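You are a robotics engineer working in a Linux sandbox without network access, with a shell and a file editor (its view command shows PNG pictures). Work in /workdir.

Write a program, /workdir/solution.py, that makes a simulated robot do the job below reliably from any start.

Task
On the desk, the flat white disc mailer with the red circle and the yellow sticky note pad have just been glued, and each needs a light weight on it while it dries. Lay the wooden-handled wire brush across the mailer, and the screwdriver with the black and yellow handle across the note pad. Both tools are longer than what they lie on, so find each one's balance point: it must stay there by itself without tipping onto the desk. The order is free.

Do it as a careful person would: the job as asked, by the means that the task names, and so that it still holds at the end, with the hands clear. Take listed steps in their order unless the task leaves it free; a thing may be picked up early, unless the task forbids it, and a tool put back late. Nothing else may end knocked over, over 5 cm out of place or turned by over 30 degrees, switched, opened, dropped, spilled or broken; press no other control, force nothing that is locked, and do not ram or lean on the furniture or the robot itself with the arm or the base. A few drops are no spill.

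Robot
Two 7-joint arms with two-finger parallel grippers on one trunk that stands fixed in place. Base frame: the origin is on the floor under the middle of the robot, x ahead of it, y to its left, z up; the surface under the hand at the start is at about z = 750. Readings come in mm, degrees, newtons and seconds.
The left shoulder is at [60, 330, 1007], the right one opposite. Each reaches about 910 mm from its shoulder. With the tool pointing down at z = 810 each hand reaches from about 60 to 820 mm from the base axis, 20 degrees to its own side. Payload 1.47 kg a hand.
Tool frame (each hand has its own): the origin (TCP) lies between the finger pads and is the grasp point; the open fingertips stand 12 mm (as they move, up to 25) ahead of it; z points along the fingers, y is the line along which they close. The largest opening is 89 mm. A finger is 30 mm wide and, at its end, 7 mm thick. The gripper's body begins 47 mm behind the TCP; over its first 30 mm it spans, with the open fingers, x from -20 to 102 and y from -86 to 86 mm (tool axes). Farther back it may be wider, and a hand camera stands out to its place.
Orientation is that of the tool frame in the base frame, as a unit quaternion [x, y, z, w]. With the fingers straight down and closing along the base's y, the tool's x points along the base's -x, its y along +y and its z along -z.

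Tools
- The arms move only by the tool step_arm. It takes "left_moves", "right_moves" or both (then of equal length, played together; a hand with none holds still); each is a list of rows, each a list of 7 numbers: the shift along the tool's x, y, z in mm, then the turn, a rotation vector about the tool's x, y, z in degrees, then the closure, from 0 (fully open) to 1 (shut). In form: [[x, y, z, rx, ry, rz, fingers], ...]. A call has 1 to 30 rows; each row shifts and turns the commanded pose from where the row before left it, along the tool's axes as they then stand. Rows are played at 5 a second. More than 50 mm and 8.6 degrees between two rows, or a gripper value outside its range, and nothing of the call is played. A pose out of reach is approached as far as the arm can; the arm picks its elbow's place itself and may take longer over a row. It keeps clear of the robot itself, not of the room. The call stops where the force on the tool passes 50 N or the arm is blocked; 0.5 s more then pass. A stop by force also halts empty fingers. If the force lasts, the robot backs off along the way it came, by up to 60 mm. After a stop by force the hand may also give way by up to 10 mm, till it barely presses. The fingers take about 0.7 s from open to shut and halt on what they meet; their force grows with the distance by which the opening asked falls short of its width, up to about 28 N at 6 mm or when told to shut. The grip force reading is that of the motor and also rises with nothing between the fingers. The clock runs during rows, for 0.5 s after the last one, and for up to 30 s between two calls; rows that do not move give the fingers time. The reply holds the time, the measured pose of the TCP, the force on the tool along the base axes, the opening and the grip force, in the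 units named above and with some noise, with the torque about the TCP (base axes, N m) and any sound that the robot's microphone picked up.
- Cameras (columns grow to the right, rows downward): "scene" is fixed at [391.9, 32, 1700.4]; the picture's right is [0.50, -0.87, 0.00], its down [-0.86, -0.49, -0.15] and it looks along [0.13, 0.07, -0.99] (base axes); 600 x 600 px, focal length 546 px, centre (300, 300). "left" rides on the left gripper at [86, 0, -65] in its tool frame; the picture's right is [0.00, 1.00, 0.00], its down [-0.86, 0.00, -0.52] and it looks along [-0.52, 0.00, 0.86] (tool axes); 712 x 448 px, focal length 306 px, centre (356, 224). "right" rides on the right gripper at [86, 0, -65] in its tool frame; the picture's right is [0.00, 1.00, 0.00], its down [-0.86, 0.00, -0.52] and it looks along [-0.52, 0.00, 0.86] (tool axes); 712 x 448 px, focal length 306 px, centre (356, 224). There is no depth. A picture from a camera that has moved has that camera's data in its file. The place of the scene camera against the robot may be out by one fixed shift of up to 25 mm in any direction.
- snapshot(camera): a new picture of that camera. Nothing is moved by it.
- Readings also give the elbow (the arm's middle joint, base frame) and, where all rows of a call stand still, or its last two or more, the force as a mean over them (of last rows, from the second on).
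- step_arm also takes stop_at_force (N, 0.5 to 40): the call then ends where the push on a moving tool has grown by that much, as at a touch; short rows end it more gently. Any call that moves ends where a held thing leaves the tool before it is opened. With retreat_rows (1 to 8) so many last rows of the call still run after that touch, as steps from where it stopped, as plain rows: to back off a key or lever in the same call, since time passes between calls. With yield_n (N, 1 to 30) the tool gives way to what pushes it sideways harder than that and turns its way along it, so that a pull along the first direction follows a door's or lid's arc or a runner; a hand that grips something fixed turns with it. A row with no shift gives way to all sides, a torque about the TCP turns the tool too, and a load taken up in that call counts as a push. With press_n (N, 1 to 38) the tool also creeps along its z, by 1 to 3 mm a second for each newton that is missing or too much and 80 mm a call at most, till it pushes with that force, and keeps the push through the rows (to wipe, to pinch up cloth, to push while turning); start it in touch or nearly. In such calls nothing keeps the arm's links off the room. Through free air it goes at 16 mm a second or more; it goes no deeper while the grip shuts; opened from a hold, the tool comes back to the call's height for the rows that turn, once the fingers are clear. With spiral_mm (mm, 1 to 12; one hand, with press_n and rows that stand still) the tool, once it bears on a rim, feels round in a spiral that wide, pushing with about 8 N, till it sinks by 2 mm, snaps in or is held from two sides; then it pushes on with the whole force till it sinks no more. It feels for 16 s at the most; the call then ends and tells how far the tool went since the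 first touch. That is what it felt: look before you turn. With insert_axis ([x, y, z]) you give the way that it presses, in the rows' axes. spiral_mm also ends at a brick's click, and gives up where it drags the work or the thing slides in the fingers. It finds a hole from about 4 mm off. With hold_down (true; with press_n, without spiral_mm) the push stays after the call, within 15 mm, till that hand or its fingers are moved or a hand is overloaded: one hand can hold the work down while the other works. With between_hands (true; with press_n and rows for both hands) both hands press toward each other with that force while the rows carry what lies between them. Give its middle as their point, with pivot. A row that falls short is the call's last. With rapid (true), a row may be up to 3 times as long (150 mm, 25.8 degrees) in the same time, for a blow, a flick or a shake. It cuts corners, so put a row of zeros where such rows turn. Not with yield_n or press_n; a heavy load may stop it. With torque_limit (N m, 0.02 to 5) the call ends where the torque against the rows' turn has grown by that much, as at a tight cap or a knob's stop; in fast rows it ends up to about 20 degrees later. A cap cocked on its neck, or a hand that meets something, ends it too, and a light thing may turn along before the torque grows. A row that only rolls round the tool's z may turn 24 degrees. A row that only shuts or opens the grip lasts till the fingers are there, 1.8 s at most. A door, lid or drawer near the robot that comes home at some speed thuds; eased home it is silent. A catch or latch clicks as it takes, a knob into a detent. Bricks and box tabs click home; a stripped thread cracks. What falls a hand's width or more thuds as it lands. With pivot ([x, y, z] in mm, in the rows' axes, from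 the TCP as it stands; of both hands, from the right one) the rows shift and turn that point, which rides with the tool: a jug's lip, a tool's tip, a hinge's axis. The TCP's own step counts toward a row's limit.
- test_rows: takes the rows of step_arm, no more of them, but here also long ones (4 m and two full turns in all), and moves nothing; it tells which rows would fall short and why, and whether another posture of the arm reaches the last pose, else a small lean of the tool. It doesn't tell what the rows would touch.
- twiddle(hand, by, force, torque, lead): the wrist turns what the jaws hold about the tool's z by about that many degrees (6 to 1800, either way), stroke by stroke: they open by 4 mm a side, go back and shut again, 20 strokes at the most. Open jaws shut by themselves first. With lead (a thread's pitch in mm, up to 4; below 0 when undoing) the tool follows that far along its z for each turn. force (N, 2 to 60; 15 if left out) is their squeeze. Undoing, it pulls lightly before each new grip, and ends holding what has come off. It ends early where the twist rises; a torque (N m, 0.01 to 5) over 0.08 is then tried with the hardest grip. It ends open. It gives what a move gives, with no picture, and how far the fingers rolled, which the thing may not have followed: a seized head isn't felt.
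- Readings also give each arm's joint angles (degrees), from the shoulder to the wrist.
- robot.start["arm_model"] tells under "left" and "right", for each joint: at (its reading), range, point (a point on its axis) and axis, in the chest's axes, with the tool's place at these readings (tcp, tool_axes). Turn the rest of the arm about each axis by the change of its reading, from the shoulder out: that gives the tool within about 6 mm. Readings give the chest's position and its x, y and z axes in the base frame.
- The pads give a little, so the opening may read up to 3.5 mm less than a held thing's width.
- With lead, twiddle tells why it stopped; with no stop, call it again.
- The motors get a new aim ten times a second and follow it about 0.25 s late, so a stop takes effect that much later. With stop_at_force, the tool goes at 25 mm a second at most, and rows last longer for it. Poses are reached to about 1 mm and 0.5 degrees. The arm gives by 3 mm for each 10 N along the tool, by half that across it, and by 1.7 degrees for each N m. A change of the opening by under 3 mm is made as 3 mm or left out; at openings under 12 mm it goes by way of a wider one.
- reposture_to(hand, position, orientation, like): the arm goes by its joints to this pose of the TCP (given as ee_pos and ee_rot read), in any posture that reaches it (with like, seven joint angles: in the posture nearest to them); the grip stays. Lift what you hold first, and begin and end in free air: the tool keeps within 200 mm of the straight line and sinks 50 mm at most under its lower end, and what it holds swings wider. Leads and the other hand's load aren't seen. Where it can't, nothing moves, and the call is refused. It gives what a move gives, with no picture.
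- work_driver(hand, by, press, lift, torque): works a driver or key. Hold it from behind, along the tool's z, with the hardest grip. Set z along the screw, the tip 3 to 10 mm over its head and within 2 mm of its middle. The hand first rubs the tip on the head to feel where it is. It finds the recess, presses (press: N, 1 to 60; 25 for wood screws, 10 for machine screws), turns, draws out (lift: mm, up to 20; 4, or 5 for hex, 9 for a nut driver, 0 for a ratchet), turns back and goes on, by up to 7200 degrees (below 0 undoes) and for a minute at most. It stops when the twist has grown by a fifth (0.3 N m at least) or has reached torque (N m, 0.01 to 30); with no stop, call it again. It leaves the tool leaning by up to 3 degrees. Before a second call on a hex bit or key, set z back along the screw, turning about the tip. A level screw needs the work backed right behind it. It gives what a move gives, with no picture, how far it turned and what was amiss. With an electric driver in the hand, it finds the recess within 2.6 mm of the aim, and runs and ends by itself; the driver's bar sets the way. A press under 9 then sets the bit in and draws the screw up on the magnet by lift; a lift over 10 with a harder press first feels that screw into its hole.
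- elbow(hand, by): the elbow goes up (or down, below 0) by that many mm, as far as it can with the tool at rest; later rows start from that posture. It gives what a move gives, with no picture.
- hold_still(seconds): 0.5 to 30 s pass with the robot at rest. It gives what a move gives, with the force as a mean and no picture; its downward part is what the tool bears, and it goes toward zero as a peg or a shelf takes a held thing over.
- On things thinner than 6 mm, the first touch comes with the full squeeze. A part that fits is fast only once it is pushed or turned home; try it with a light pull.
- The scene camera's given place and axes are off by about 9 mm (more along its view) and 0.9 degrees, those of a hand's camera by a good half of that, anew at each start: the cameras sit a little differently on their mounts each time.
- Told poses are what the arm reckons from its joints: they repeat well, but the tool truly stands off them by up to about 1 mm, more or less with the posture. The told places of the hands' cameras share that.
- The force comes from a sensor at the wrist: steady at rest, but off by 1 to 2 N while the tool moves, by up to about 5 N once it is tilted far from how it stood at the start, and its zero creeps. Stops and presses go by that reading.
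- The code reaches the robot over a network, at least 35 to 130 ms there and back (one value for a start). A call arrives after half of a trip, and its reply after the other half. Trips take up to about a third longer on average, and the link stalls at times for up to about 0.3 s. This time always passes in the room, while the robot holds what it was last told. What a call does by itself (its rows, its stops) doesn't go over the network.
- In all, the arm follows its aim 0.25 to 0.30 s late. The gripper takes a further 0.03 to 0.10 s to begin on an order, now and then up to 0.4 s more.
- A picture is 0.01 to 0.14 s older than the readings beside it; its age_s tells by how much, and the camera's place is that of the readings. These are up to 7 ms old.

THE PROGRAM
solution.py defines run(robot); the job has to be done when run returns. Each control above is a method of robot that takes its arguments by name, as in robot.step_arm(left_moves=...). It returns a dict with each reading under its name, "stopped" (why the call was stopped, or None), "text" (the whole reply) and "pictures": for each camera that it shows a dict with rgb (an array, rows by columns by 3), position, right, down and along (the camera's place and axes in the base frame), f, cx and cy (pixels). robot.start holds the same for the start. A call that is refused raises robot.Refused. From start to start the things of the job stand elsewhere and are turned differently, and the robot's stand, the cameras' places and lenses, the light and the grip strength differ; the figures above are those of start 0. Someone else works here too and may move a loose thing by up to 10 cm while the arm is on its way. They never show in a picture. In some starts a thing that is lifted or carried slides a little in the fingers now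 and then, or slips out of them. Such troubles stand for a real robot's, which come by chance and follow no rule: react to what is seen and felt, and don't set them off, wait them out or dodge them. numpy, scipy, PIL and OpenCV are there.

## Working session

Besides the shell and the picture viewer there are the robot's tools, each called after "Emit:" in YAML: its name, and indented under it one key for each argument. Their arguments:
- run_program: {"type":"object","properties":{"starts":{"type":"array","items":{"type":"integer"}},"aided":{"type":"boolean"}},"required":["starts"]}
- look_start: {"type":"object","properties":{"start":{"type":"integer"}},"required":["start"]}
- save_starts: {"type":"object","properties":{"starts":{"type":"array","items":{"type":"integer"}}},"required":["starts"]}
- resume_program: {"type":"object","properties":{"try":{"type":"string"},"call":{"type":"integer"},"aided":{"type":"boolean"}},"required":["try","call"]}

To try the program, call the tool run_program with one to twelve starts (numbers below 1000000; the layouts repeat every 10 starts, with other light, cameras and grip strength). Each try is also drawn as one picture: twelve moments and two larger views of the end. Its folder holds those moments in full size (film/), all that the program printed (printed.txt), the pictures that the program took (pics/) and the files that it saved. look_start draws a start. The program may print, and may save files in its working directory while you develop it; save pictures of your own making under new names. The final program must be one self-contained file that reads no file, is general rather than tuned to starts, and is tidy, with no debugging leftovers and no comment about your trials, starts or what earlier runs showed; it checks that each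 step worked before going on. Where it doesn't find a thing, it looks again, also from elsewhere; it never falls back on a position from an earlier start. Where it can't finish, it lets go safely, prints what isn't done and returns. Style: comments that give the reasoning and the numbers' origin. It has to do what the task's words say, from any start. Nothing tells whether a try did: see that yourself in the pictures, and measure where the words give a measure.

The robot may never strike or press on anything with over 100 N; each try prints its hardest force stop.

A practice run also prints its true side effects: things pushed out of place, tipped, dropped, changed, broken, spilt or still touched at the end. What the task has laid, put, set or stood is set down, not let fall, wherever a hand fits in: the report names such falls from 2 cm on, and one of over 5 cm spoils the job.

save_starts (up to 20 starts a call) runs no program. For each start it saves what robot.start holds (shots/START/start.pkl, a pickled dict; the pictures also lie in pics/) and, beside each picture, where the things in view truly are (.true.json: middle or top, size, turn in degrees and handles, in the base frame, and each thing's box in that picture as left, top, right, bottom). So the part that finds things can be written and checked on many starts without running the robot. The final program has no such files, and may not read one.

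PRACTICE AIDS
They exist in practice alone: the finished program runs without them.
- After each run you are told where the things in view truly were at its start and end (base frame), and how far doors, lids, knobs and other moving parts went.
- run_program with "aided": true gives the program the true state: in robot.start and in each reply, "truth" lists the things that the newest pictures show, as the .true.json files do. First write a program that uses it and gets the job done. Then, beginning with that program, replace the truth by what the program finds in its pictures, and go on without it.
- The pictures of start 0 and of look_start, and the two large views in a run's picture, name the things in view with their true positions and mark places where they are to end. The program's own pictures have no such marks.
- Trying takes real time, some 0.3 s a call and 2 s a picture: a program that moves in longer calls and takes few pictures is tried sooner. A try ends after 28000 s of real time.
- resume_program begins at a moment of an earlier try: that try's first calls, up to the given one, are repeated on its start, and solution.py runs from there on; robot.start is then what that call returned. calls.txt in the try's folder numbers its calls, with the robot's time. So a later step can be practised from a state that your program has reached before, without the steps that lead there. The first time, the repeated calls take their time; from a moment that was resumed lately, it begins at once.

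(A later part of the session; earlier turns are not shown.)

View /tmp/h.png

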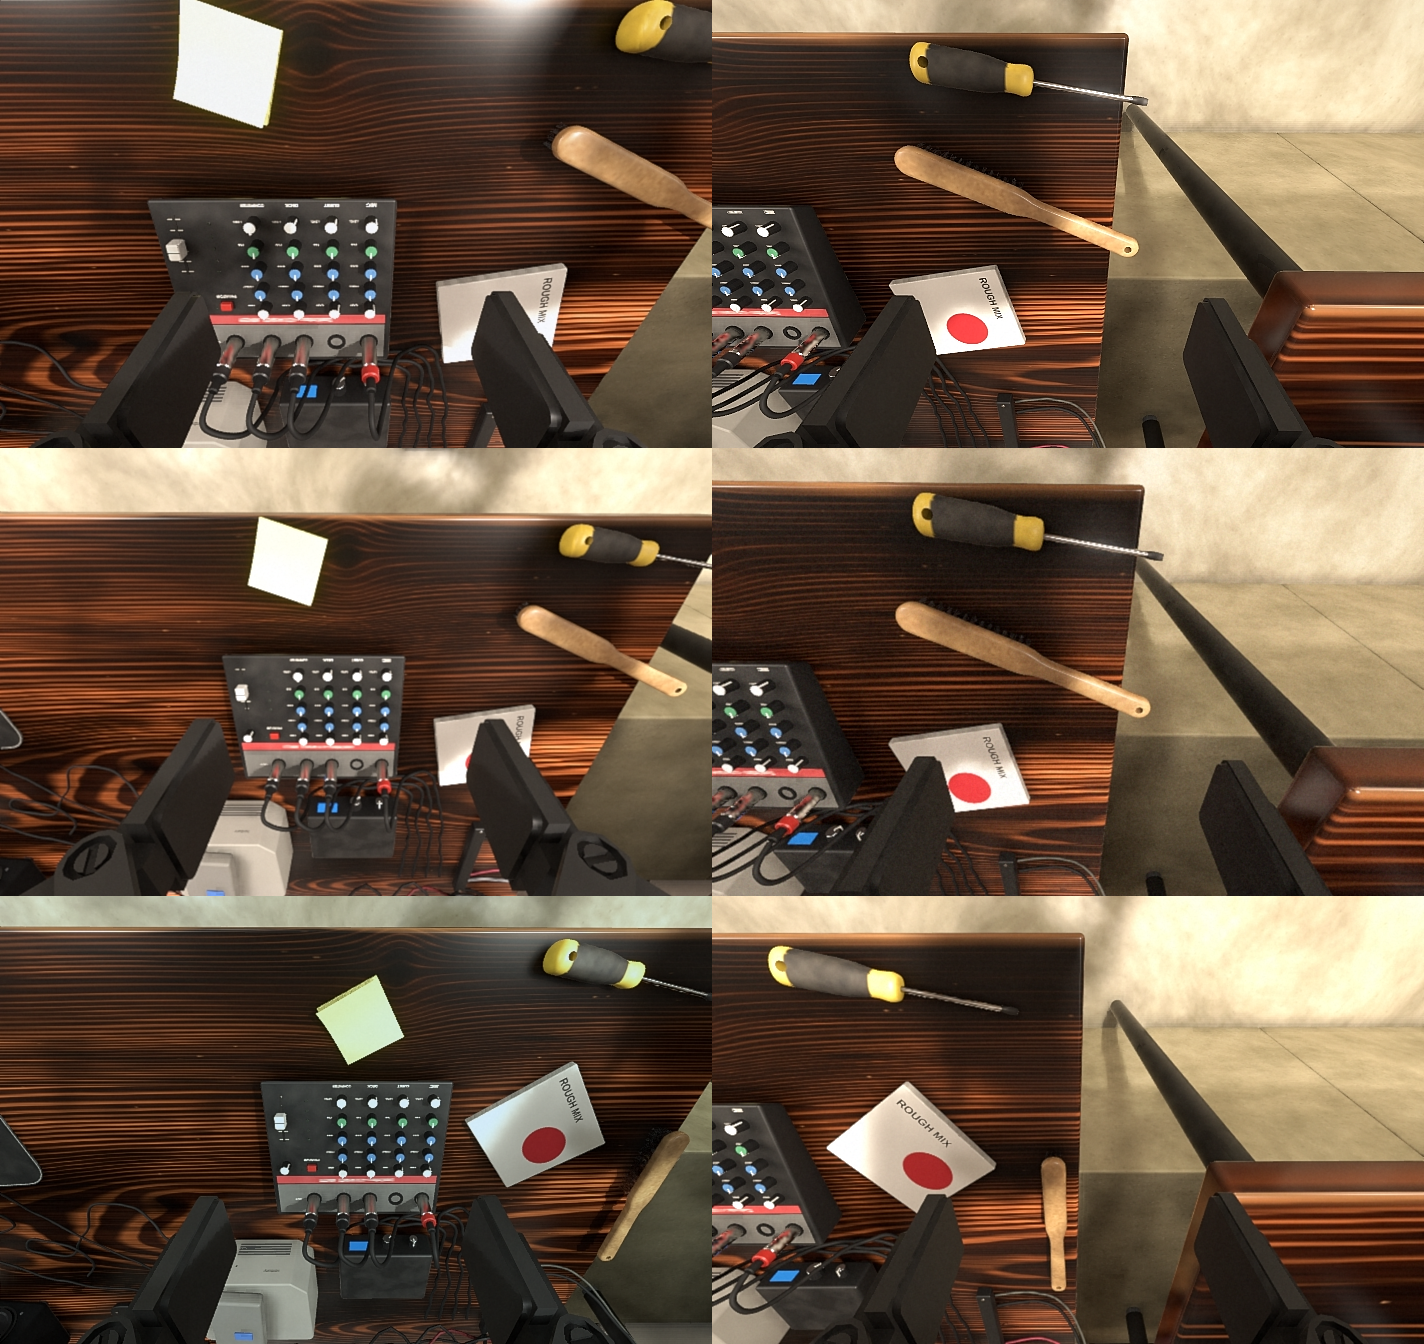

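```bash
mkdir -p /workdir/dev; cd /workdir; cat > dev/base.py <<'EOF'
import numpy as np, time
from scipy.spatial.transform import Rotation as Rot
def Rz(a): return Rot.from_euler('z',a,degrees=True).as_matrix()
def Ry(a): return Rot.from_euler('y',a,degrees=True).as_matrix()
DOWN=np.diag([-1.,1,-1])
def ori(yaw,pitch=0): return Rz(yaw)@Ry(-pitch)@DOWN
class Bot:
    def __init__(s,robot):
        s.r=robot; s.last=robot.start; s.truth={}; s.note(robot.start)
    def note(s,rep):
        if 'left_ee_pos' in rep: s.last=rep
        t=rep.get('truth') or []
        if isinstance(t,dict): t=t['things']
        for x in t: s.truth[x['name']]=x
        return rep
    def pose(s,h): return np.array(s.last[h+'_ee_pos']),Rot.from_quat(s.last[h+'_ee_rot']).as_matrix()
    def rows(s,h,p1,R1,g,step=40,turn=8):
        p0,R0=s.pose(h); p1=np.array(p1,float)
        rv=Rot.from_matrix(R0.T@R1).as_rotvec(degrees=True)
        n=int(max(1,np.ceil(np.linalg.norm(p1-p0)/step),np.ceil(np.linalg.norm(rv)/turn)))
        out=[];R=R0
        for i in range(n):
            out.append([*map(float,R.T@(p1-p0)/n),*map(float,rv/n),g]); R=R@Rot.from_rotvec(rv/n,degrees=True).as_matrix()
        return out
    def go(s,h,p,R,g,step=40,**k):
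        rows=s.rows(h,p,R,g,step)
        for i in range(0,len(rows),30):
            rep=s.note(s.r.step_arm(**{h+'_moves':rows[i:i+30]},**k))
        s.show(h,'go %s'%np.round(p,1)); return rep
    def grip(s,h,g,n=1):
        rep=s.note(s.r.step_arm(**{h+'_moves':[[0,0,0,0,0,0,g]]*n})); s.show(h,'grip %.2f'%g); return rep
    def hold(s,h,t):
        rep=s.note(s.r.hold_still(seconds=t)); s.show(h,'hold %.1f'%t); return rep
    def show(s,h,tag):
        r=s.last
        print(tag,'t',r['t'],r['stopped'],r[h+'_ee_pos'],'F',r[h+'_wrist_force'],'M',r[h+'_moment'],'w',r[h+'_grip_width'],r[h+'_grip_force'],r[h+'_joint angles'],list(r.get('pictures',{})))
EOF
cat dev/base.py > solution.py; cat >> solution.py <<'EOF'
def run(robot):
    b=Bot(robot); T=b.truth
    print(dir(robot))
    sd=dict(T['flat screwdriver']); pad=dict(T['sticky note pad']); br=dict(T['wire brush']); ml=dict(T['disc mailer'])
    h='right'
    u=Rz(sd['yaw'])[:,0]; c=np.array(sd['centre'])-45*u
    R=ori(sd['yaw'])
    print(robot.test_rows(right_moves=b.rows(h,[c[0],c[1],900],R,0)))
    rep=b.go(h,[c[0],c[1],900],R,0); print(rep['text'])
    b.go(h,[c[0],c[1],830],R,0)
    for t in (.5,1,1,3): b.hold(h,t)
    b.go(h,[c[0],c[1],779],R,0.3,stop_at_force=5)
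    b.grip(h,1)
    b.go(h,[c[0],c[1],815],R,1)
    for t in (.5,1,1,3): rep=b.hold(h,t)
    print(rep['text'])
    R=ori(pad['yaw']+135); c=np.array(pad['centre'])-10*Rz(pad['yaw']+135)[:,0]
    b.go(h,[c[0],c[1],815],R,1)
    b.hold(h,1)
    b.go(h,[c[0],c[1],790],R,1)
    rep=b.go(h,[c[0],c[1],780],R,1,step=1,stop_at_force=2); print(rep['text'])
    b.hold(h,1)
    b.grip(h,.5); b.grip(h,.3)
    b.go(h,[c[0],c[1],900],R,.3)
    b.go(h,[350,-300,1000],ori(0),0)
    h='left'
    u=Rz(br['yaw'])[:,0]; c=np.array(br['centre'])-55*u
    R=ori(br['yaw'])
    b.go(h,[480,150,1000],R,0)
    b.go(h,[c[0],c[1],900],R,0)
    b.go(h,[c[0],c[1],840],R,0)
    for t in (1,3): b.hold(h,t)
    b.go(h,[c[0],c[1],792],R,0.3,stop_at_force=5)
    b.grip(h,1)
    b.go(h,[c[0],c[1],830],R,1)
    for t in (1,1,3): rep=b.hold(h,t)
    c=np.array(ml['centre'])-75*u
    b.go(h,[c[0],c[1],830],R,1)
    b.hold(h,1)
    b.go(h,[c[0],c[1],815],R,1)
    rep=b.go(h,[c[0],c[1],798],R,1,step=1,stop_at_force=2); print(rep['text'])
    b.hold(h,1)
    b.grip(h,.6); b.grip(h,.3)
    b.go(h,[c[0],c[1],900],R,.3)
    b.go(h,[400,150,1000],R,.3)
    print(robot.snapshot(camera='scene').keys())
EOF
```

```text
(no output)
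```

Emit:
run_program:
  starts: [0]
  aided: true

```text
start 0: the program ran to its end; ended at 110 s after 49 calls; force stops 0; side effects: none; picture: runs/002_start0/film.png
truly, at the start (base frame, mm): flat screwdriver middle [469.0, 165.0, 765.0], turned 92.0 degrees; sticky note pad middle [448.0, -13.0, 753.0], turned -44.0 degrees; wire brush middle [742.0, 184.0, 770.0], turned -10.0 degrees; disc mailer middle [712.0, 30.0, 756.0], turned 116.0 degrees; audio mixer mic level knob middle [583.0, -130.0, 788.0], turned to 0.0 degrees (shut 0.0, open 270.0); remote control power key middle [714.0, 423.0, 976.0], slid to -0.0 (shut 0.0, open 3.0); audio mixer guest level knob middle [583.0, -168.0, 788.0], turned to 0.0 degrees (shut 0.0, open 270.0); audio mixer mic pan knob middle [608.0, -130.0, 791.0], turned to 135.0 degrees (shut 0.0, open 270.0); audio mixer guest pan knob middle [608.0, -168.0, 791.0], turned to 135.0 degrees (shut 0.0, open 270.0); audio mixer mic bass knob middle [633.0, -130.0, 794.0], turned to 135.0 degrees (shut 0.0, open 270.0); audio mixer deck level knob middle [583.0, -206.0, 788.0], turned to 0.0 degrees (shut 0.0, open 270.0); audio mixer guest bass knob middle [633.0, -168.0, 794.0], turned to 135.0 degrees (shut 0.0, open 270.0); audio mixer deck pan knob middle [608.0, -206.0, 791.0], turned to 135.0 degrees (shut 0.0, open 270.0); remote control input key middle [751.0, 416.0, 976.0], slid to -0.0 (shut 0.0, open 3.0); audio mixer mic treble knob middle [659.0, -130.0, 797.0], turned to 135.0 degrees (shut 0.0, open 270.0); audio mixer computer level knob middle [583.0, -244.0, 788.0], turned to 135.0 degrees (shut 0.0, open 270.0)
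truly, at the end (base frame, mm): flat screwdriver middle [469.0, 165.0, 765.0], turned 92.0 degrees; sticky note pad middle [437.0, -13.0, 753.0], turned -47.0 degrees; wire brush middle [693.0, 32.0, 782.0], turned -10.0 degrees; disc mailer middle [712.0, 30.0, 756.0], turned 116.0 degrees; audio mixer computer level knob middle [583.0, -244.0, 788.0], turned to 135.0 degrees (shut 0.0, open 270.0); audio mixer deck level knob middle [583.0, -206.0, 788.0], turned to 0.0 degrees (shut 0.0, open 270.0); audio mixer main fader middle [609.0, -322.0, 792.0], slid to 30.0 (shut 0.0, open 60.0); audio mixer computer pan knob middle [608.0, -244.0, 791.0], turned to 135.0 degrees (shut 0.0, open 270.0); audio mixer guest level knob middle [583.0, -168.0, 788.0], turned to 0.0 degrees (shut 0.0, open 270.0); audio mixer deck pan knob middle [608.0, -206.0, 791.0], turned to 135.0 degrees (shut 0.0, open 270.0); audio mixer computer bass knob middle [633.0, -244.0, 794.0], turned to 135.0 degrees (shut 0.0, open 270.0); audio mixer guest pan knob middle [608.0, -168.0, 791.0], turned to 135.0 degrees (shut 0.0, open 270.0); audio mixer mic level knob middle [583.0, -130.0, 788.0], turned to 0.0 degrees (shut 0.0, open 270.0); audio mixer deck bass knob middle [633.0, -206.0, 794.0], turned to 135.0 degrees (shut 0.0, open 270.0); audio mixer mic pan knob middle [608.0, -130.0, 791.0], turned to 135.0 degrees (shut 0.0, open 270.0); audio mixer computer treble knob middle [659.0, -244.0, 797.0], turned to 135.0 degrees (shut 0.0, open 270.0)
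truly, parts that move: audio mixer mic level knob turns from 0 (shut) to 270 (open) degrees: 0 at the start, 0 to 0 on the way, 0 at the end; remote control power key slides from 0 (shut) to 3 (open) mm: -0 at the start, -0 to -0 on the way, -0 at the end; audio mixer guest level knob turns from 0 (shut) to 270 (open) degrees: 0 at the start, 0 to 0 on the way, 0 at the end; audio mixer mic pan knob turns from 0 (shut) to 270 (open) degrees: 135 at the start, 135 to 135 on the way, 135 at the end; audio mixer guest pan knob turns from 0 (shut) to 270 (open) degrees: 135 at the start, 135 to 135 on the way, 135 at the end; audio mixer mic bass knob turns from 0 (shut) to 270 (open) degrees: 135 at the start, 135 to 135 on the way, 135 at the end; audio mixer deck level knob turns from 0 (shut) to 270 (open) degrees: 0 at the start, 0 to 0 on the way, 0 at the end; audio mixer guest bass knob turns from 0 (shut) to 270 (open) degrees: 135 at the start, 135 to 135 on the way, 135 at the end
5, -173.9] []
go [638.1  43.  830. ] t 96.3 None [638.3, 44.5, 829.8] F [0.1, 0.0, -0.9] M [0.01, 0.12, 0.01] w 20.9 27.6 [18.5, 42.5, 11.0, 79.5, -8.8, 58.5, -158.8] []
hold 1.0 t 97.9 None [638.1, 44.3, 830.3] F [-0.1, 0.0, -0.9] M [0.02, 0.08, 0.0] w 20.9 27.7 [18.5, 42.5, 11.0, 79.5, -8.8, 58.5, -158.8] []
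go [638.1  43.  815. ] t 99.5 None [638.5, 41.8, 815.4] F [0.1, 0.0, -1.0] M [0.02, 0.12, 0.0] w 20.9 27.9 [18.7, 44.4, 11.0, 78.6, -9.0, 58.0, -158.6] []
go [638.1  43.  798. ] t 103.2 stopped in row 16 (left hand): the force on the tool changed by as much as was asked; the commanded pose now lies on the row's line, as far along as the tool got [639.2, 42.7, 803.4] F [0.4, -0.1, 0.8] M [0.04, 0.01, 0.01] w 20.9 27.7 [18.6, 45.3, 10.9, 79.3, -9.4, 56.3, -158.4] []
t: 103.2
left_ee_pos: [639.2, 42.7, 803.4]
left_ee_rot: [0.087, 0.996, 0.001, 0.0]
left_wrist_force: [0.4, -0.1, 0.8]
left_moment: [0.04, 0.01, 0.01]
left_grip_width: 20.9
left_grip_force: 27.7
left_joint angles: [18.6, 45.3, 10.9, 79.3, -9.4, 56.3, -158.4]
left_elbow: [289.0, 243.1, 1177.0]
right_ee_pos: [351.6, -299.9, 1001.9]
right_ee_rot: [-0.003, 1.0, 0.001, 0.001]
right_wrist_force: [0.2, 0.2, -0.1]
right_moment: [-0.03, 0.02, 0.0]
right_grip_width: 88.7
right_grip_force: 0.1
right_joint angles: [-73.7, 93.0, 135.4, 135.7, -56.1, 122.2, -109.6]
right_elbow: [178.0, -602.0, 1029.0]
left joints allow a turn about the tool's z of: [30.0, -360.0]
chest position: [0.1, -0.0, 1007.0]
chest axes: [[1.0, 0.0, 0.0], [0.0, 1.0, 0.0], [0.0, 0.0, 1.0]]
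stopped in row 16 (left hand): the force on the tool changed by as much as was asked; the commanded pose now lies on the row's line, as far along as the tool got
hold 1.0 t 104.8 None [639.1, 42.6, 803.4] F [0.4, 0.2, 0.6] M [0.04, 0.03, 0.02] w 20.9 27.8 [18.6, 45.3, 10.9, 79.3, -9.4, 56.4, -158.4] []
grip 0.60 t 105.8 None [638.2, 42.8, 803.3] F [0.0, 0.1, 0.3] M [0.0, 0.01, 0.01] w 35.7 0.1 [18.6, 45.1, 10.9, 79.6, -9.4, 56.2, -158.4] []
grip 0.30 t 106.8 None [638.2, 42.8, 803.3] F [0.0, 0.0, 0.3] M [0.02, 0.01, 0.01] w 62.9 0.1 [18.6, 45.1, 10.9, 79.6, -9.4, 56.2, -158.4] []
go [638.1  43.  900. ] t 108.0 None [638.1, 43.0, 899.1] F [0.1, -0.2, -0.4] M [0.04, 0.02, 0.0] w 62.9 0.1 [17.9, 39.0, 12.6, 73.7, -8.6, 68.2, -159.0] []
go [ 400  150 1000] t 110.0 None [400.9, 152.6, 1000.4] F [-0.5, -0.1, -0.1] M [0.01, -0.06, 0.0] w 62.9 0.0 [11.5, -18.5, 14.1, 129.6, 5.1, 68.0, -167.3] []
dict_keys(['stopped', 'text', 'taken', 'truth', 'pictures'])
```

```bash
cd /workdir/runs/002_start0; ls . pics film; grep -v -E '^(left|right|chest|t:)' printed.txt | cut -c1-330 | head -52; head -5 calls.txt
```

```text
.:
calls.txt
film
film.png
pics
printed.txt
solution.py

film:
00_0s.png
01_12s.png
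02_17s.png
03_32s.png
04_46s.png
05_60s.png
06_66s.png
07_78s.png
08_90s.png
09_103s.png
10_110s.png
11_110s.png

pics:
000_left.json
000_left.png
000_right.json
000_right.png
000_scene.json
000_scene.png
066_scene.json
066_scene.png
['Refused', '__class__', '__delattr__', '__dict__', '__dir__', '__doc__', '__eq__', '__firstlineno__', '__format__', '__ge__', '__getattr__', '__getattribute__', '__getstate__', '__gt__', '__hash__', '__init__', '__init_subclass__', '__le__', '__lt__', '__module__', '__ne__', '__new__', '__reduce__', '__reduce_ex__', '__repr__',
{'stopped': None, 'text': 'right hand would fall short: row 11, 12 (row 11: joint 7 at its end (1 is at the shoulder); short by 12.0 mm and 5.0 degrees; another posture of the arm reaches the last pose)', 'right hand would fall short': 'row 11, 12 (row 11: joint 7 at its end (1 is at the shoulder); short by 12.0 mm and 5.0 degre
go [470.6 120.  900. ] t 3.0 None [468.8, 93.0, 917.5] F [-0.1, -0.2, 0.2] M [0.02, -0.01, 0.0] w 88.7 0.1 [-3.8, 83.2, 106.6, 86.2, -84.1, 106.8, -175.3] []
go [470.6 120.  830. ] t 3.9 None [468.7, 93.9, 914.5] F [-0.1, 0.0, 0.2] M [-0.01, -0.03, -0.01] w 88.7 0.1 [-1.8, 88.6, 111.9, 86.2, -90.3, 112.0, -175.1] []
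hold 0.5 t 5.0 None [468.9, 93.6, 914.7] F [0.1, 0.2, 0.2] M [-0.04, 0.0, -0.01] w 88.7 0.1 [-1.8, 88.6, 111.9, 86.1, -90.2, 112.0, -175.1] []
hold 1.0 t 6.5 None [468.9, 93.6, 914.7] F [0.1, 0.3, 0.1] M [-0.05, 0.0, -0.01] w 88.7 0.1 [-1.8, 88.6, 111.9, 86.1, -90.2, 112.0, -175.1] []
hold 1.0 t 8.1 None [468.9, 93.6, 914.7] F [0.1, 0.3, 0.2] M [-0.04, 0.0, -0.02] w 88.7 0.0 [-1.8, 88.6, 111.9, 86.1, -90.2, 112.0, -175.1] []
hold 3.0 t 11.6 None [468.9, 93.6, 914.7] F [0.1, 0.2, 0.1] M [-0.04, 0.01, -0.01] w 88.7 0.1 [-1.8, 88.6, 111.9, 86.1, -90.2, 112.0, -175.1] []
go [470.6 120.  779. ] t 12.4 None [468.9, 93.2, 913.6] F [0.0, 0.2, 0.1] M [-0.03, -0.02, -0.01] w 62.1 0.1 [-1.9, 88.7, 111.8, 86.2, -90.2, 111.9, -175.1] []
grip 1.00 t 13.7 None [468.7, 93.3, 913.6] F [-0.1, 0.0, 0.2] M [0.0, -0.02, 0.0] w 0.0 23.1 [-1.9, 88.6, 111.8, 86.3, -90.2, 111.9, -175.1] []
go [470.6 120.  815. ] t 14.5 None [468.4, 94.5, 911.6] F [0.1, -0.1, 0.1] M [0.01, 0.01, -0.01] w 0.0 22.4 [-1.9, 88.8, 111.6, 86.3, -90.3, 111.7, -175.0] []
hold 0.5 t 15.5 None [468.4, 94.5, 911.6] F [0.0, -0.1, 0.1] M [0.03, 0.01, -0.01] w 0.0 22.6 [-1.9, 88.8, 111.6, 86.4, -90.3, 111.7, -175.0] []
hold 1.0 t 17.1 None [468.4, 94.5, 911.6] F [0.2, 0.0, 0.1] M [0.0, 0.02, -0.01] w 0.0 22.2 [-1.9, 88.8, 111.6, 86.4, -90.3, 111.7, -175.0] []
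hold 1.0 t 18.6 None [468.4, 94.5, 911.6] F [0.1, -0.1, 0.1] M [0.02, 0.01, 0.0] w 0.0 23.1 [-1.9, 88.8, 111.6, 86.4, -90.3, 111.7, -175.0] []
hold 3.0 t 22.2 None [468.4, 94.5, 911.6] F [0.1, 0.0, 0.1] M [0.01, 0.01, 0.0] w 0.0 22.8 [-1.9, 88.8, 111.6, 86.4, -90.3, 111.7, -175.0] []
go [448.2 -23.  815. ] t 23.0 None [467.9, 88.6, 907.3] F [0.2, 0.3, 0.1] M [-0.04, 0.02, 0.0] w 0.0 22.8 [-2.6, 91.0, 113.1, 88.0, -92.1, 113.1, -175.4] []
hold 1.0 t 24.6 None [467.9, 88.6, 907.3] F [0.2, 0.2, 0.1] M [-0.02, 0.03, -0.01] w 0.0 23.3 [-2.5, 91.0, 113.1, 88.0, -92.1, 113.1, -175.4] []
go [448.2 -23.  790. ] t 25.4 None [467.4, 83.9, 901.9] F [0.2, 0.1, -0.1] M [-0.01, 0.04, 0.0] w 0.0 22.8 [-3.7, 91.6, 112.7, 89.5, -92.1, 112.8, -175.1] []
go [448.2 -23.  780. ] t 61.4 stopped in row 3 (right hand): the force on the tool changed by as much as was asked; the commanded pose now lies on the row's line, as far along as the tool got [457.5, -40.7, 791.7] F [0.1, 0.0, 0.5] M [-0.01, -0.03, 0.0] w 0.0 23.0 [-30.8, 94.9, 97.7, 113.4, -88.7, 100.8, -175.4] []
stopped in row 3 (right hand): the force on the tool changed by as much as was asked; the commanded pose now lies on the row's line, as far along as the tool got
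hold 1.0 t 63.0 None [457.4, -40.5, 791.7] F [-0.2, -0.1, 0.1] M [0.02, -0.03, 0.0] w 0.0 23.0 [-30.8, 95.0, 97.7, 113.5, -88.7, 100.8, -175.4] []
grip 0.50 t 64.4 None [457.5, -40.5, 792.0] F [-0.2, 0.1, 0.2] M [-0.01, -0.03, 0.0] w 44.4 0.0 [-30.8, 94.9, 97.7, 113.5, -88.7, 100.8, -175.4] []
grip 0.30 t 65.5 None [457.5, -40.5, 792.0] F [-0.3, 0.2, 0.1] M [-0.02, -0.05, -0.01] w 62.3 0.1 [-30.8, 94.9, 97.7, 113.5, -88.7, 100.8, -175.4] []
go [448.2 -23.  900. ] t 67.2 None [456.9, -41.9, 795.7] F [0.0, 0.1, 0.2] M [-0.03, -0.01, -0.01] w 62.3 0.0 [-30.4, 99.5, 101.0, 114.1, -91.9, 105.3, -175.2] []
go [ 350 -300 1000] t 69.8 None [351.2, -300.5, 1002.1] F [-0.4, -0.1, 0.2] M [0.03, -0.05, 0.0] w 88.7 0.0 [-73.9, 93.1, 135.5, 135.8, -56.1, 122.1, -109.5] []
go [ 480  150 1000] t 72.2 None [480.1, 151.1, 999.8] F [-0.1, 0.1, 0.0] M [-0.01, -0.02, 0.0] w 88.7 0.1 [83.9, -6.9, -58.3, 115.4, -6.3, 68.5, -161.7] []
go [687.8 193.6 900. ] t 74.9 None [687.8, 191.6, 901.7] F [-0.1, -0.1, -0.1] M [0.02, -0.01, 0.0] w 88.7 0.0 [7.5, 37.8, 7.2, 74.7, -4.7, 67.7, -175.0] []
go [687.8 193.6 840. ] t 76.7 None [688.6, 193.9, 839.9] F [-0.3, 0.0, 0.0] M [0.01, -0.03, 0.0] w 88.7 0.1 [6.9, 41.4, 7.4, 79.3, -5.5, 59.7, -174.7] []
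hold 1.0 t 78.3 None [688.5, 193.9, 839.8] F [-0.2, -0.2, -0.1] M [0.03, -0.04, 0.0] w 88.7 0.1 [6.9, 41.4, 7.4, 79.3, -5.5, 59.7, -174.7] []
hold 3.0 t 81.8 None [688.5, 193.9, 839.8] F [-0.2, -0.1, -0.1] M [0.02, -0.03, 0.0] w 88.7 0.0 [6.9, 41.4, 7.4, 79.3, -5.5, 59.7, -174.7] []
go [687.8 193.6 792. ] t 84.4 None [687.5, 194.1, 791.2] F [0.0, 0.0, -0.1] M [0.0, 0.01, 0.01] w 62.1 0.1 [6.7, 45.1, 7.5, 81.3, -6.5, 54.0, -174.6] []
grip 1.00 t 85.6 None [687.4, 193.6, 791.3] F [0.4, 0.0, 0.0] M [0.02, 0.05, 0.0] w 20.9 28.0 [6.8, 45.2, 7.4, 81.0, -6.6, 54.3, -174.5] []
go [687.8 193.6 830. ] t 87.2 None [687.9, 193.5, 828.6] F [-0.1, 0.1, -1.2] M [0.0, 0.09, 0.0] w 20.9 28.2 [6.5, 42.2, 8.0, 79.8, -6.3, 58.5, -173.9] []
hold 1.0 t 88.8 None [687.9, 193.5, 828.8] F [-0.1, 0.0, -1.2] M [0.01, 0.08, -0.01] w 20.9 27.7 [6.5, 42.2, 8.0, 79.8, -6.3, 58.5, -173.9] []
hold 1.0 t 90.5 None [687.9, 193.5, 828.8] F [-0.2, 0.0, -1.3] M [0.01, 0.08, 0.0] w 20.9 27.3 [6.5, 42.2, 8.0, 79.8, -6.3, 58.5, -173.9] []
hold 3.0 t 94.0 None [687.9, 193.5, 828.8] F [-0.2, 0.0, -1.3] M [0.01, 0.08, 0.0] w 20.9 28.3 [6.5, 42.2, 8.0, 79.8, -6.3, 58.5, -173.9] []
go [638.1  43.  830. ] t 96.3 None [638.3, 44.5, 829.8] F [0.1, 0.0, -0.9] M [0.01, 0.12, 0.01] w 20.9 27.6 [18.5, 42.5, 11.0, 79.5, -8.8, 58.5, -158.8] []
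hold 1.0 t 97.9 None [638.1, 44.3, 830.3] F [-0.1, 0.0, -0.9] M [0.02, 0.08, 0.0] w 20.9 27.7 [18.5, 42.5, 11.0, 79.5, -8.8, 58.5, -158.8] []
go [638.1  43.  815. ] t 99.5 None [638.5, 41.8, 815.4] F [0.1, 0.0, -1.0] M [0.02, 0.12, 0.0] w 20.9 27.9 [18.7, 44.4, 11.0, 78.6, -9.0, 58.0, -158.6] []
go [638.1  43.  798. ] t 103.2 stopped in row 16 (left hand): the force on the tool changed by as much as was asked; the commanded pose now lies on the row's line, as far along as the tool got [639.2, 42.7, 803.4] F [0.4, -0.1, 0.8] M [0.04, 0.01, 0.01] w 20.9 27.7 [18.6, 45.3, 10.9, 79.3, -9.4, 56.3, -158.4] []
stopped in row 16 (left hand): the force on the tool changed by as much as was asked; the commanded pose now lies on the row's line, as far along as the tool got
hold 1.0 t 104.8 None [639.1, 42.6, 803.4] F [0.4, 0.2, 0.6] M [0.04, 0.03, 0.02] w 20.9 27.8 [18.6, 45.3, 10.9, 79.3, -9.4, 56.4, -158.4] []
grip 0.60 t 105.8 None [638.2, 42.8, 803.3] F [0.0, 0.1, 0.3] M [0.0, 0.01, 0.01] w 35.7 0.1 [18.6, 45.1, 10.9, 79.6, -9.4, 56.2, -158.4] []
grip 0.30 t 106.8 None [638.2, 42.8, 803.3] F [0.0, 0.0, 0.3] M [0.02, 0.01, 0.01] w 62.9 0.1 [18.6, 45.1, 10.9, 79.6, -9.4, 56.2, -158.4] []
go [638.1  43.  900. ] t 108.0 None [638.1, 43.0, 899.1] F [0.1, -0.2, -0.4] M [0.04, 0.02, 0.0] w 62.9 0.1 [17.9, 39.0, 12.6, 73.7, -8.6, 68.2, -159.0] []
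go [ 400  150 1000] t 110.0 None [400.9, 152.6, 1000.4] F [-0.5, -0.1, -0.1] M [0.01, -0.06, 0.0] w 62.9 0.0 [11.5, -18.5, 14.1, 129.6, 5.1, 68.0, -167.3] []
dict_keys(['stopped', 'text', 'taken', 'truth', 'pictures'])
1 0.1 s test_rows
2 3.0 s step_arm
3 3.9 s step_arm
4 5.0 s hold_still
5 6.5 s hold_still
```

View /workdir/runs/002_start0/film.png

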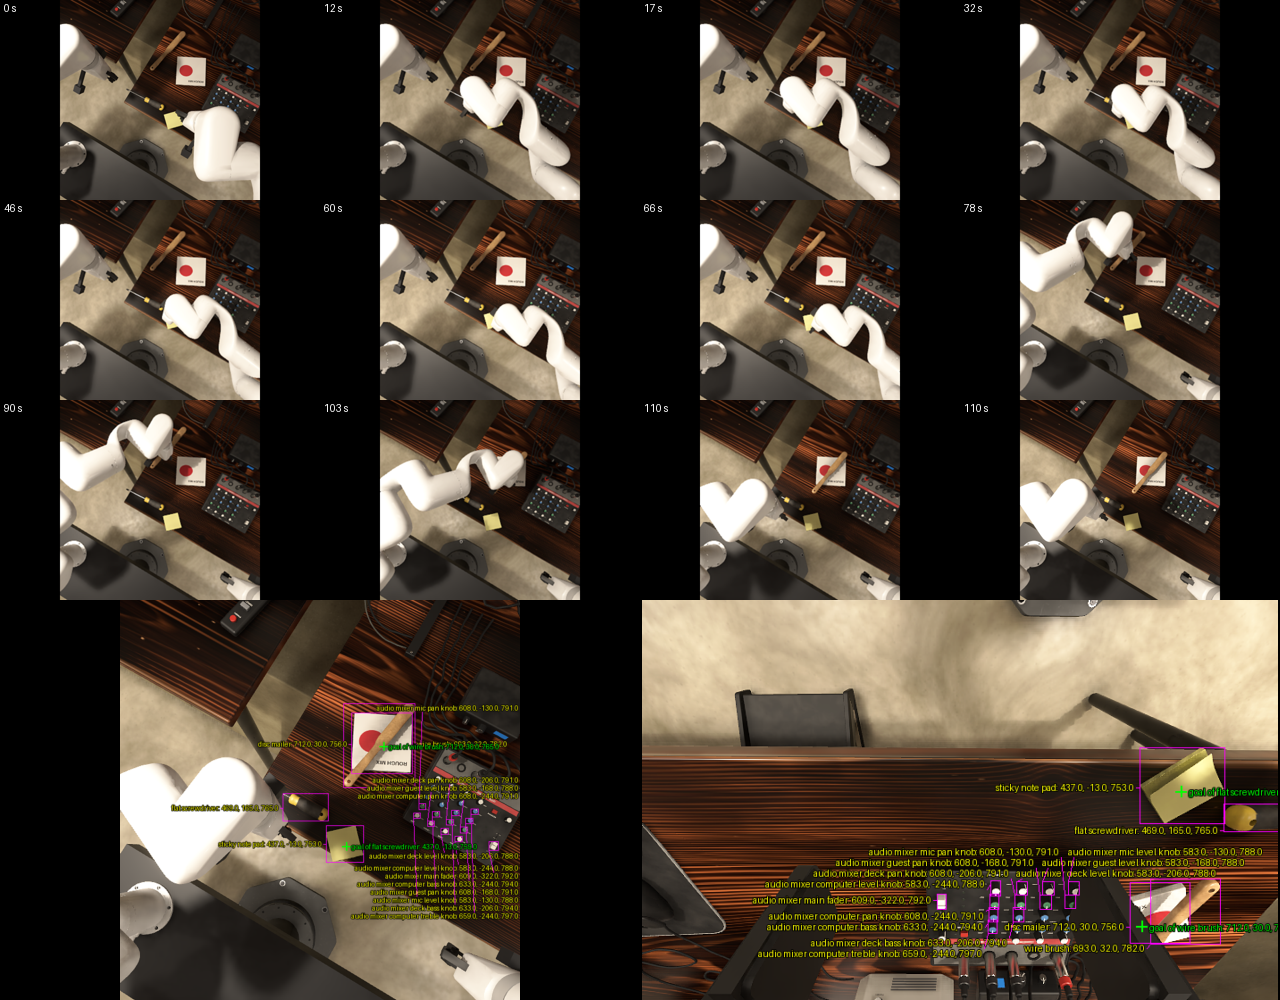

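```bash
cd /workdir
cat > dev/base.py <<'EOF'
import numpy as np, time, pickle
from scipy.spatial.transform import Rotation as Rot
def Rz(a): return Rot.from_euler('z',a,degrees=True).as_matrix()
def Ry(a): return Rot.from_euler('y',a,degrees=True).as_matrix()
def wrap(a): return (a+180)%360-180
DOWN=np.diag([1.,-1,-1])
def ori(psi,pitch=0): return Rz(psi)@Ry(-pitch)@DOWN
SH={'left':np.array([60,330,1007.]),'right':np.array([60,-330,1007.])}
def heading(h,p): return np.degrees(np.arctan2(p[1]-SH[h][1],p[0]-SH[h][0]))
class Bot:
    def __init__(s,robot):
        s.r=robot; s.last=robot.start; s.truth={}; s.note(robot.start); s.log=open('log.txt','w'); s.shots=[]
    def note(s,rep):
        if 'left_ee_pos' in rep: s.last=rep
        t=rep.get('truth') or []
        if isinstance(t,dict): t=t['things']
        for x in t: s.truth[x['name']]=x
        return rep
    def pose(s,h): return np.array(s.last[h+'_ee_pos']),Rot.from_quat(s.last[h+'_ee_rot']).as_matrix()
    def rows(s,h,p1,psi,pitch,g,step=40,turn=8):
        p0,R0=s.pose(h); p1=np.array(p1,float)
        psi0=np.degrees(np.arctan2(R0[1,0],R0[0,0])); pit0=np.degrees(np.arcsin(R0[2,0]))
        sg=1 if h=='left' else -1
        e=heading(h,p0)+sg*s.last[h+'_joint angles'][6]; psi0=e+wrap(psi0-e)
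        psi=heading(h,p1)+wrap(psi-heading(h,p1))
        n=int(max(1,np.ceil(np.linalg.norm(p1-p0)/step),np.ceil(np.hypot(psi-psi0,pitch-pit0)/turn)))
        out=[];R=R0
        for i in range(1,n+1):
            Rn=ori(psi0+(psi-psi0)*i/n,pit0+(pitch-pit0)*i/n)
            out.append([*map(float,R.T@(p1-p0)/n),*map(float,Rot.from_matrix(R.T@Rn).as_rotvec(degrees=True)),g]); R=Rn
        return out
    def go(s,h,p,psi,pitch,g,step=40,**k):
        rows=s.rows(h,p,psi,pitch,g,step)
        for i in range(0,len(rows),30):
            rep=s.note(s.r.step_arm(**{h+'_moves':rows[i:i+30]},**k))
            if rep['stopped']: break
        s.show(h,'go %s'%np.round(p,1)); return rep
    def grip(s,h,g,n=1):
        rep=s.note(s.r.step_arm(**{h+'_moves':[[0,0,0,0,0,0,g]]*n})); s.show(h,'grip %.2f'%g); return rep
    def hold(s,h,t):
        rep=s.note(s.r.hold_still(seconds=t)); s.show(h,'hold %.1f'%t); return rep
    def snap(s,c,tag):
        rep=s.note(s.r.snapshot(camera=c))
        s.shots.append(dict(tag=tag,cam=c,pic=rep['pictures'][c],truth={k:dict(v) for k,v in s.truth.items()},state={k:v for k,v in s.last.items() if k.startswith(('left','right'))}))
        print('snap',tag,[(k[:6],v['centre'],v['yaw'],v['tilt'],v['foot_top_z']) for k,v in s.truth.items() if k in('flat screwdriver','wire brush','sticky note pad','disc mailer')],file=s.log)
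    def save(s): pickle.dump(s.shots,open('shots.pkl','wb')); s.log.close()
    def show(s,h,tag):
        r=s.last
        print(tag,'t',r['t'],(r['stopped'] or '')[:70],r[h+'_ee_pos'],'F',r[h+'_wrist_force'],'M',r[h+'_moment'],'w',r[h+'_grip_width'],r[h+'_grip_force'],np.round(r[h+'_joint angles']).astype(int).tolist() if tag[:2]=='go' else '',file=s.log)
    def park(s,h):
        sg=1 if h=='left' else -1
        s.go(h,[300,sg*450,1080],-sg*70,0,0)
        s.note(s.r.reposture_to(hand=h,position=[300,sg*450,1080],orientation=Rot.from_matrix(ori(-sg*70)).as_quat().tolist(),like=[-27,-40,0,130,0,90,-97])); s.show(h,'go repost')
EOF
cat dev/base.py > solution.py; cat >> solution.py <<'EOF'
def run(robot):
    b=Bot(robot)
    try: job(b)
    finally: b.save()
def job(b):
    T=b.truth
    for h in ('left','right'):
        p,R=b.pose(h); b.go(h,[p[0],p[1],1080],200 if h=='left' else 160,0,0); b.park(h); b.snap(h,'park')
    b.snap('scene','survey')
    for h,tool,base,s,zg,th in (('right','flat screwdriver','sticky note pad',-45,779,6),('left','wire brush','disc mailer',20,792,12)):
        t=dict(T[tool]); u=Rz(t['yaw'])[:,0]; c=np.array(t['centre'])+s*u
        psi=t['yaw'] if abs(wrap(t['yaw']-heading(h,c)))<90 else t['yaw']+180
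        pit=15 if np.hypot(*(c-SH[h])[:2])>690 else 0
        b.go(h,[350,c[1],1050],psi,0,0)
        b.go(h,[c[0],c[1],zg+120],psi,20,0); b.snap(h,'look '+tool)
        t=dict(T[tool]); u=Rz(t['yaw'])[:,0]; c=np.array(t['centre'])+s*u
        psi=t['yaw'] if abs(wrap(t['yaw']-heading(h,c)))<90 else t['yaw']+180
        b.go(h,[c[0],c[1],zg+50],psi,pit,0.25); b.snap(h,'near '+tool)
        b.go(h,[c[0],c[1],zg],psi,pit,0.25,stop_at_force=5); b.snap(h,'at '+tool)
        b.go(h,[c[0],c[1],zg+35],psi,pit,.25,step=10); b.hold(h,1); b.hold(h,1)
        b.go(h,[c[0],c[1],zg],psi,pit,0.25,stop_at_force=5); b.hold(h,1); b.hold(h,1)
        b.grip(h,1); b.snap(h,'shut '+tool)
        b.go(h,[c[0],c[1],zg+35],psi,pit,1,step=10); b.hold(h,1); b.hold(h,1); b.snap(h,'held '+tool)
        b.go(h,[c[0],c[1],zg+10],psi,pit,1,step=5); b.hold(h,1); b.hold(h,1)
        b.go(h,[c[0],c[1],zg+35],psi,pit,1,step=10)
        m=dict(T[base])
        d=(m['yaw']+45-t['yaw']+45)%90-45 if h=='right' else 0
        psi+=d; u=Rz(t['yaw']+d)[:,0]
        c2=np.array(m['centre'],float); v=(c-c2)/np.linalg.norm(c-c2)
        b.go(h,[*(c2+80*v)[:2],zg+35],psi,pit,1,step=20); b.snap(h,'before '+base)
        c=np.array(T[base]['centre'],float)
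        b.go(h,[c[0],c[1],zg+35],psi,pit,1,step=20); b.snap(h,'over '+base)
        b.go(h,[c[0],c[1],zg+th+6],psi,pit,1,step=10)
        b.go(h,[c[0],c[1],zg+th-4],psi,pit,1,step=1,stop_at_force=1.5); b.hold(h,1); b.snap(h,'down '+base)
        b.grip(h,.55); b.grip(h,.25); b.snap(h,'open '+base)
        b.go(h,[c[0],c[1],zg+60],psi,pit,.25,step=15); b.snap(h,'up '+base)
        b.go(h,[c[0],c[1],zg+120],psi,20,0); b.hold(h,3); b.snap(h,'check '+base)
        q=psi+90 if abs(wrap(psi+90-heading(h,c)))<abs(wrap(psi-90-heading(h,c))) else psi-90
        if h=='left': q=90+((psi+90)%180-90)
        w=Rz(q)[:,0]
        b.go(h,[*(c+30*w-(30*u if h=='left' else 0))[:2],zg+65],q,-20,0); b.snap(h,'side '+base)
        b.go(h,[c[0]-40,c[1],zg+130],q,0,0)
        b.go(h,[350,c[1],1050],psi,0,0); b.park(h)
    b.snap('scene','end')
EOF
```

```text
(no output)
```

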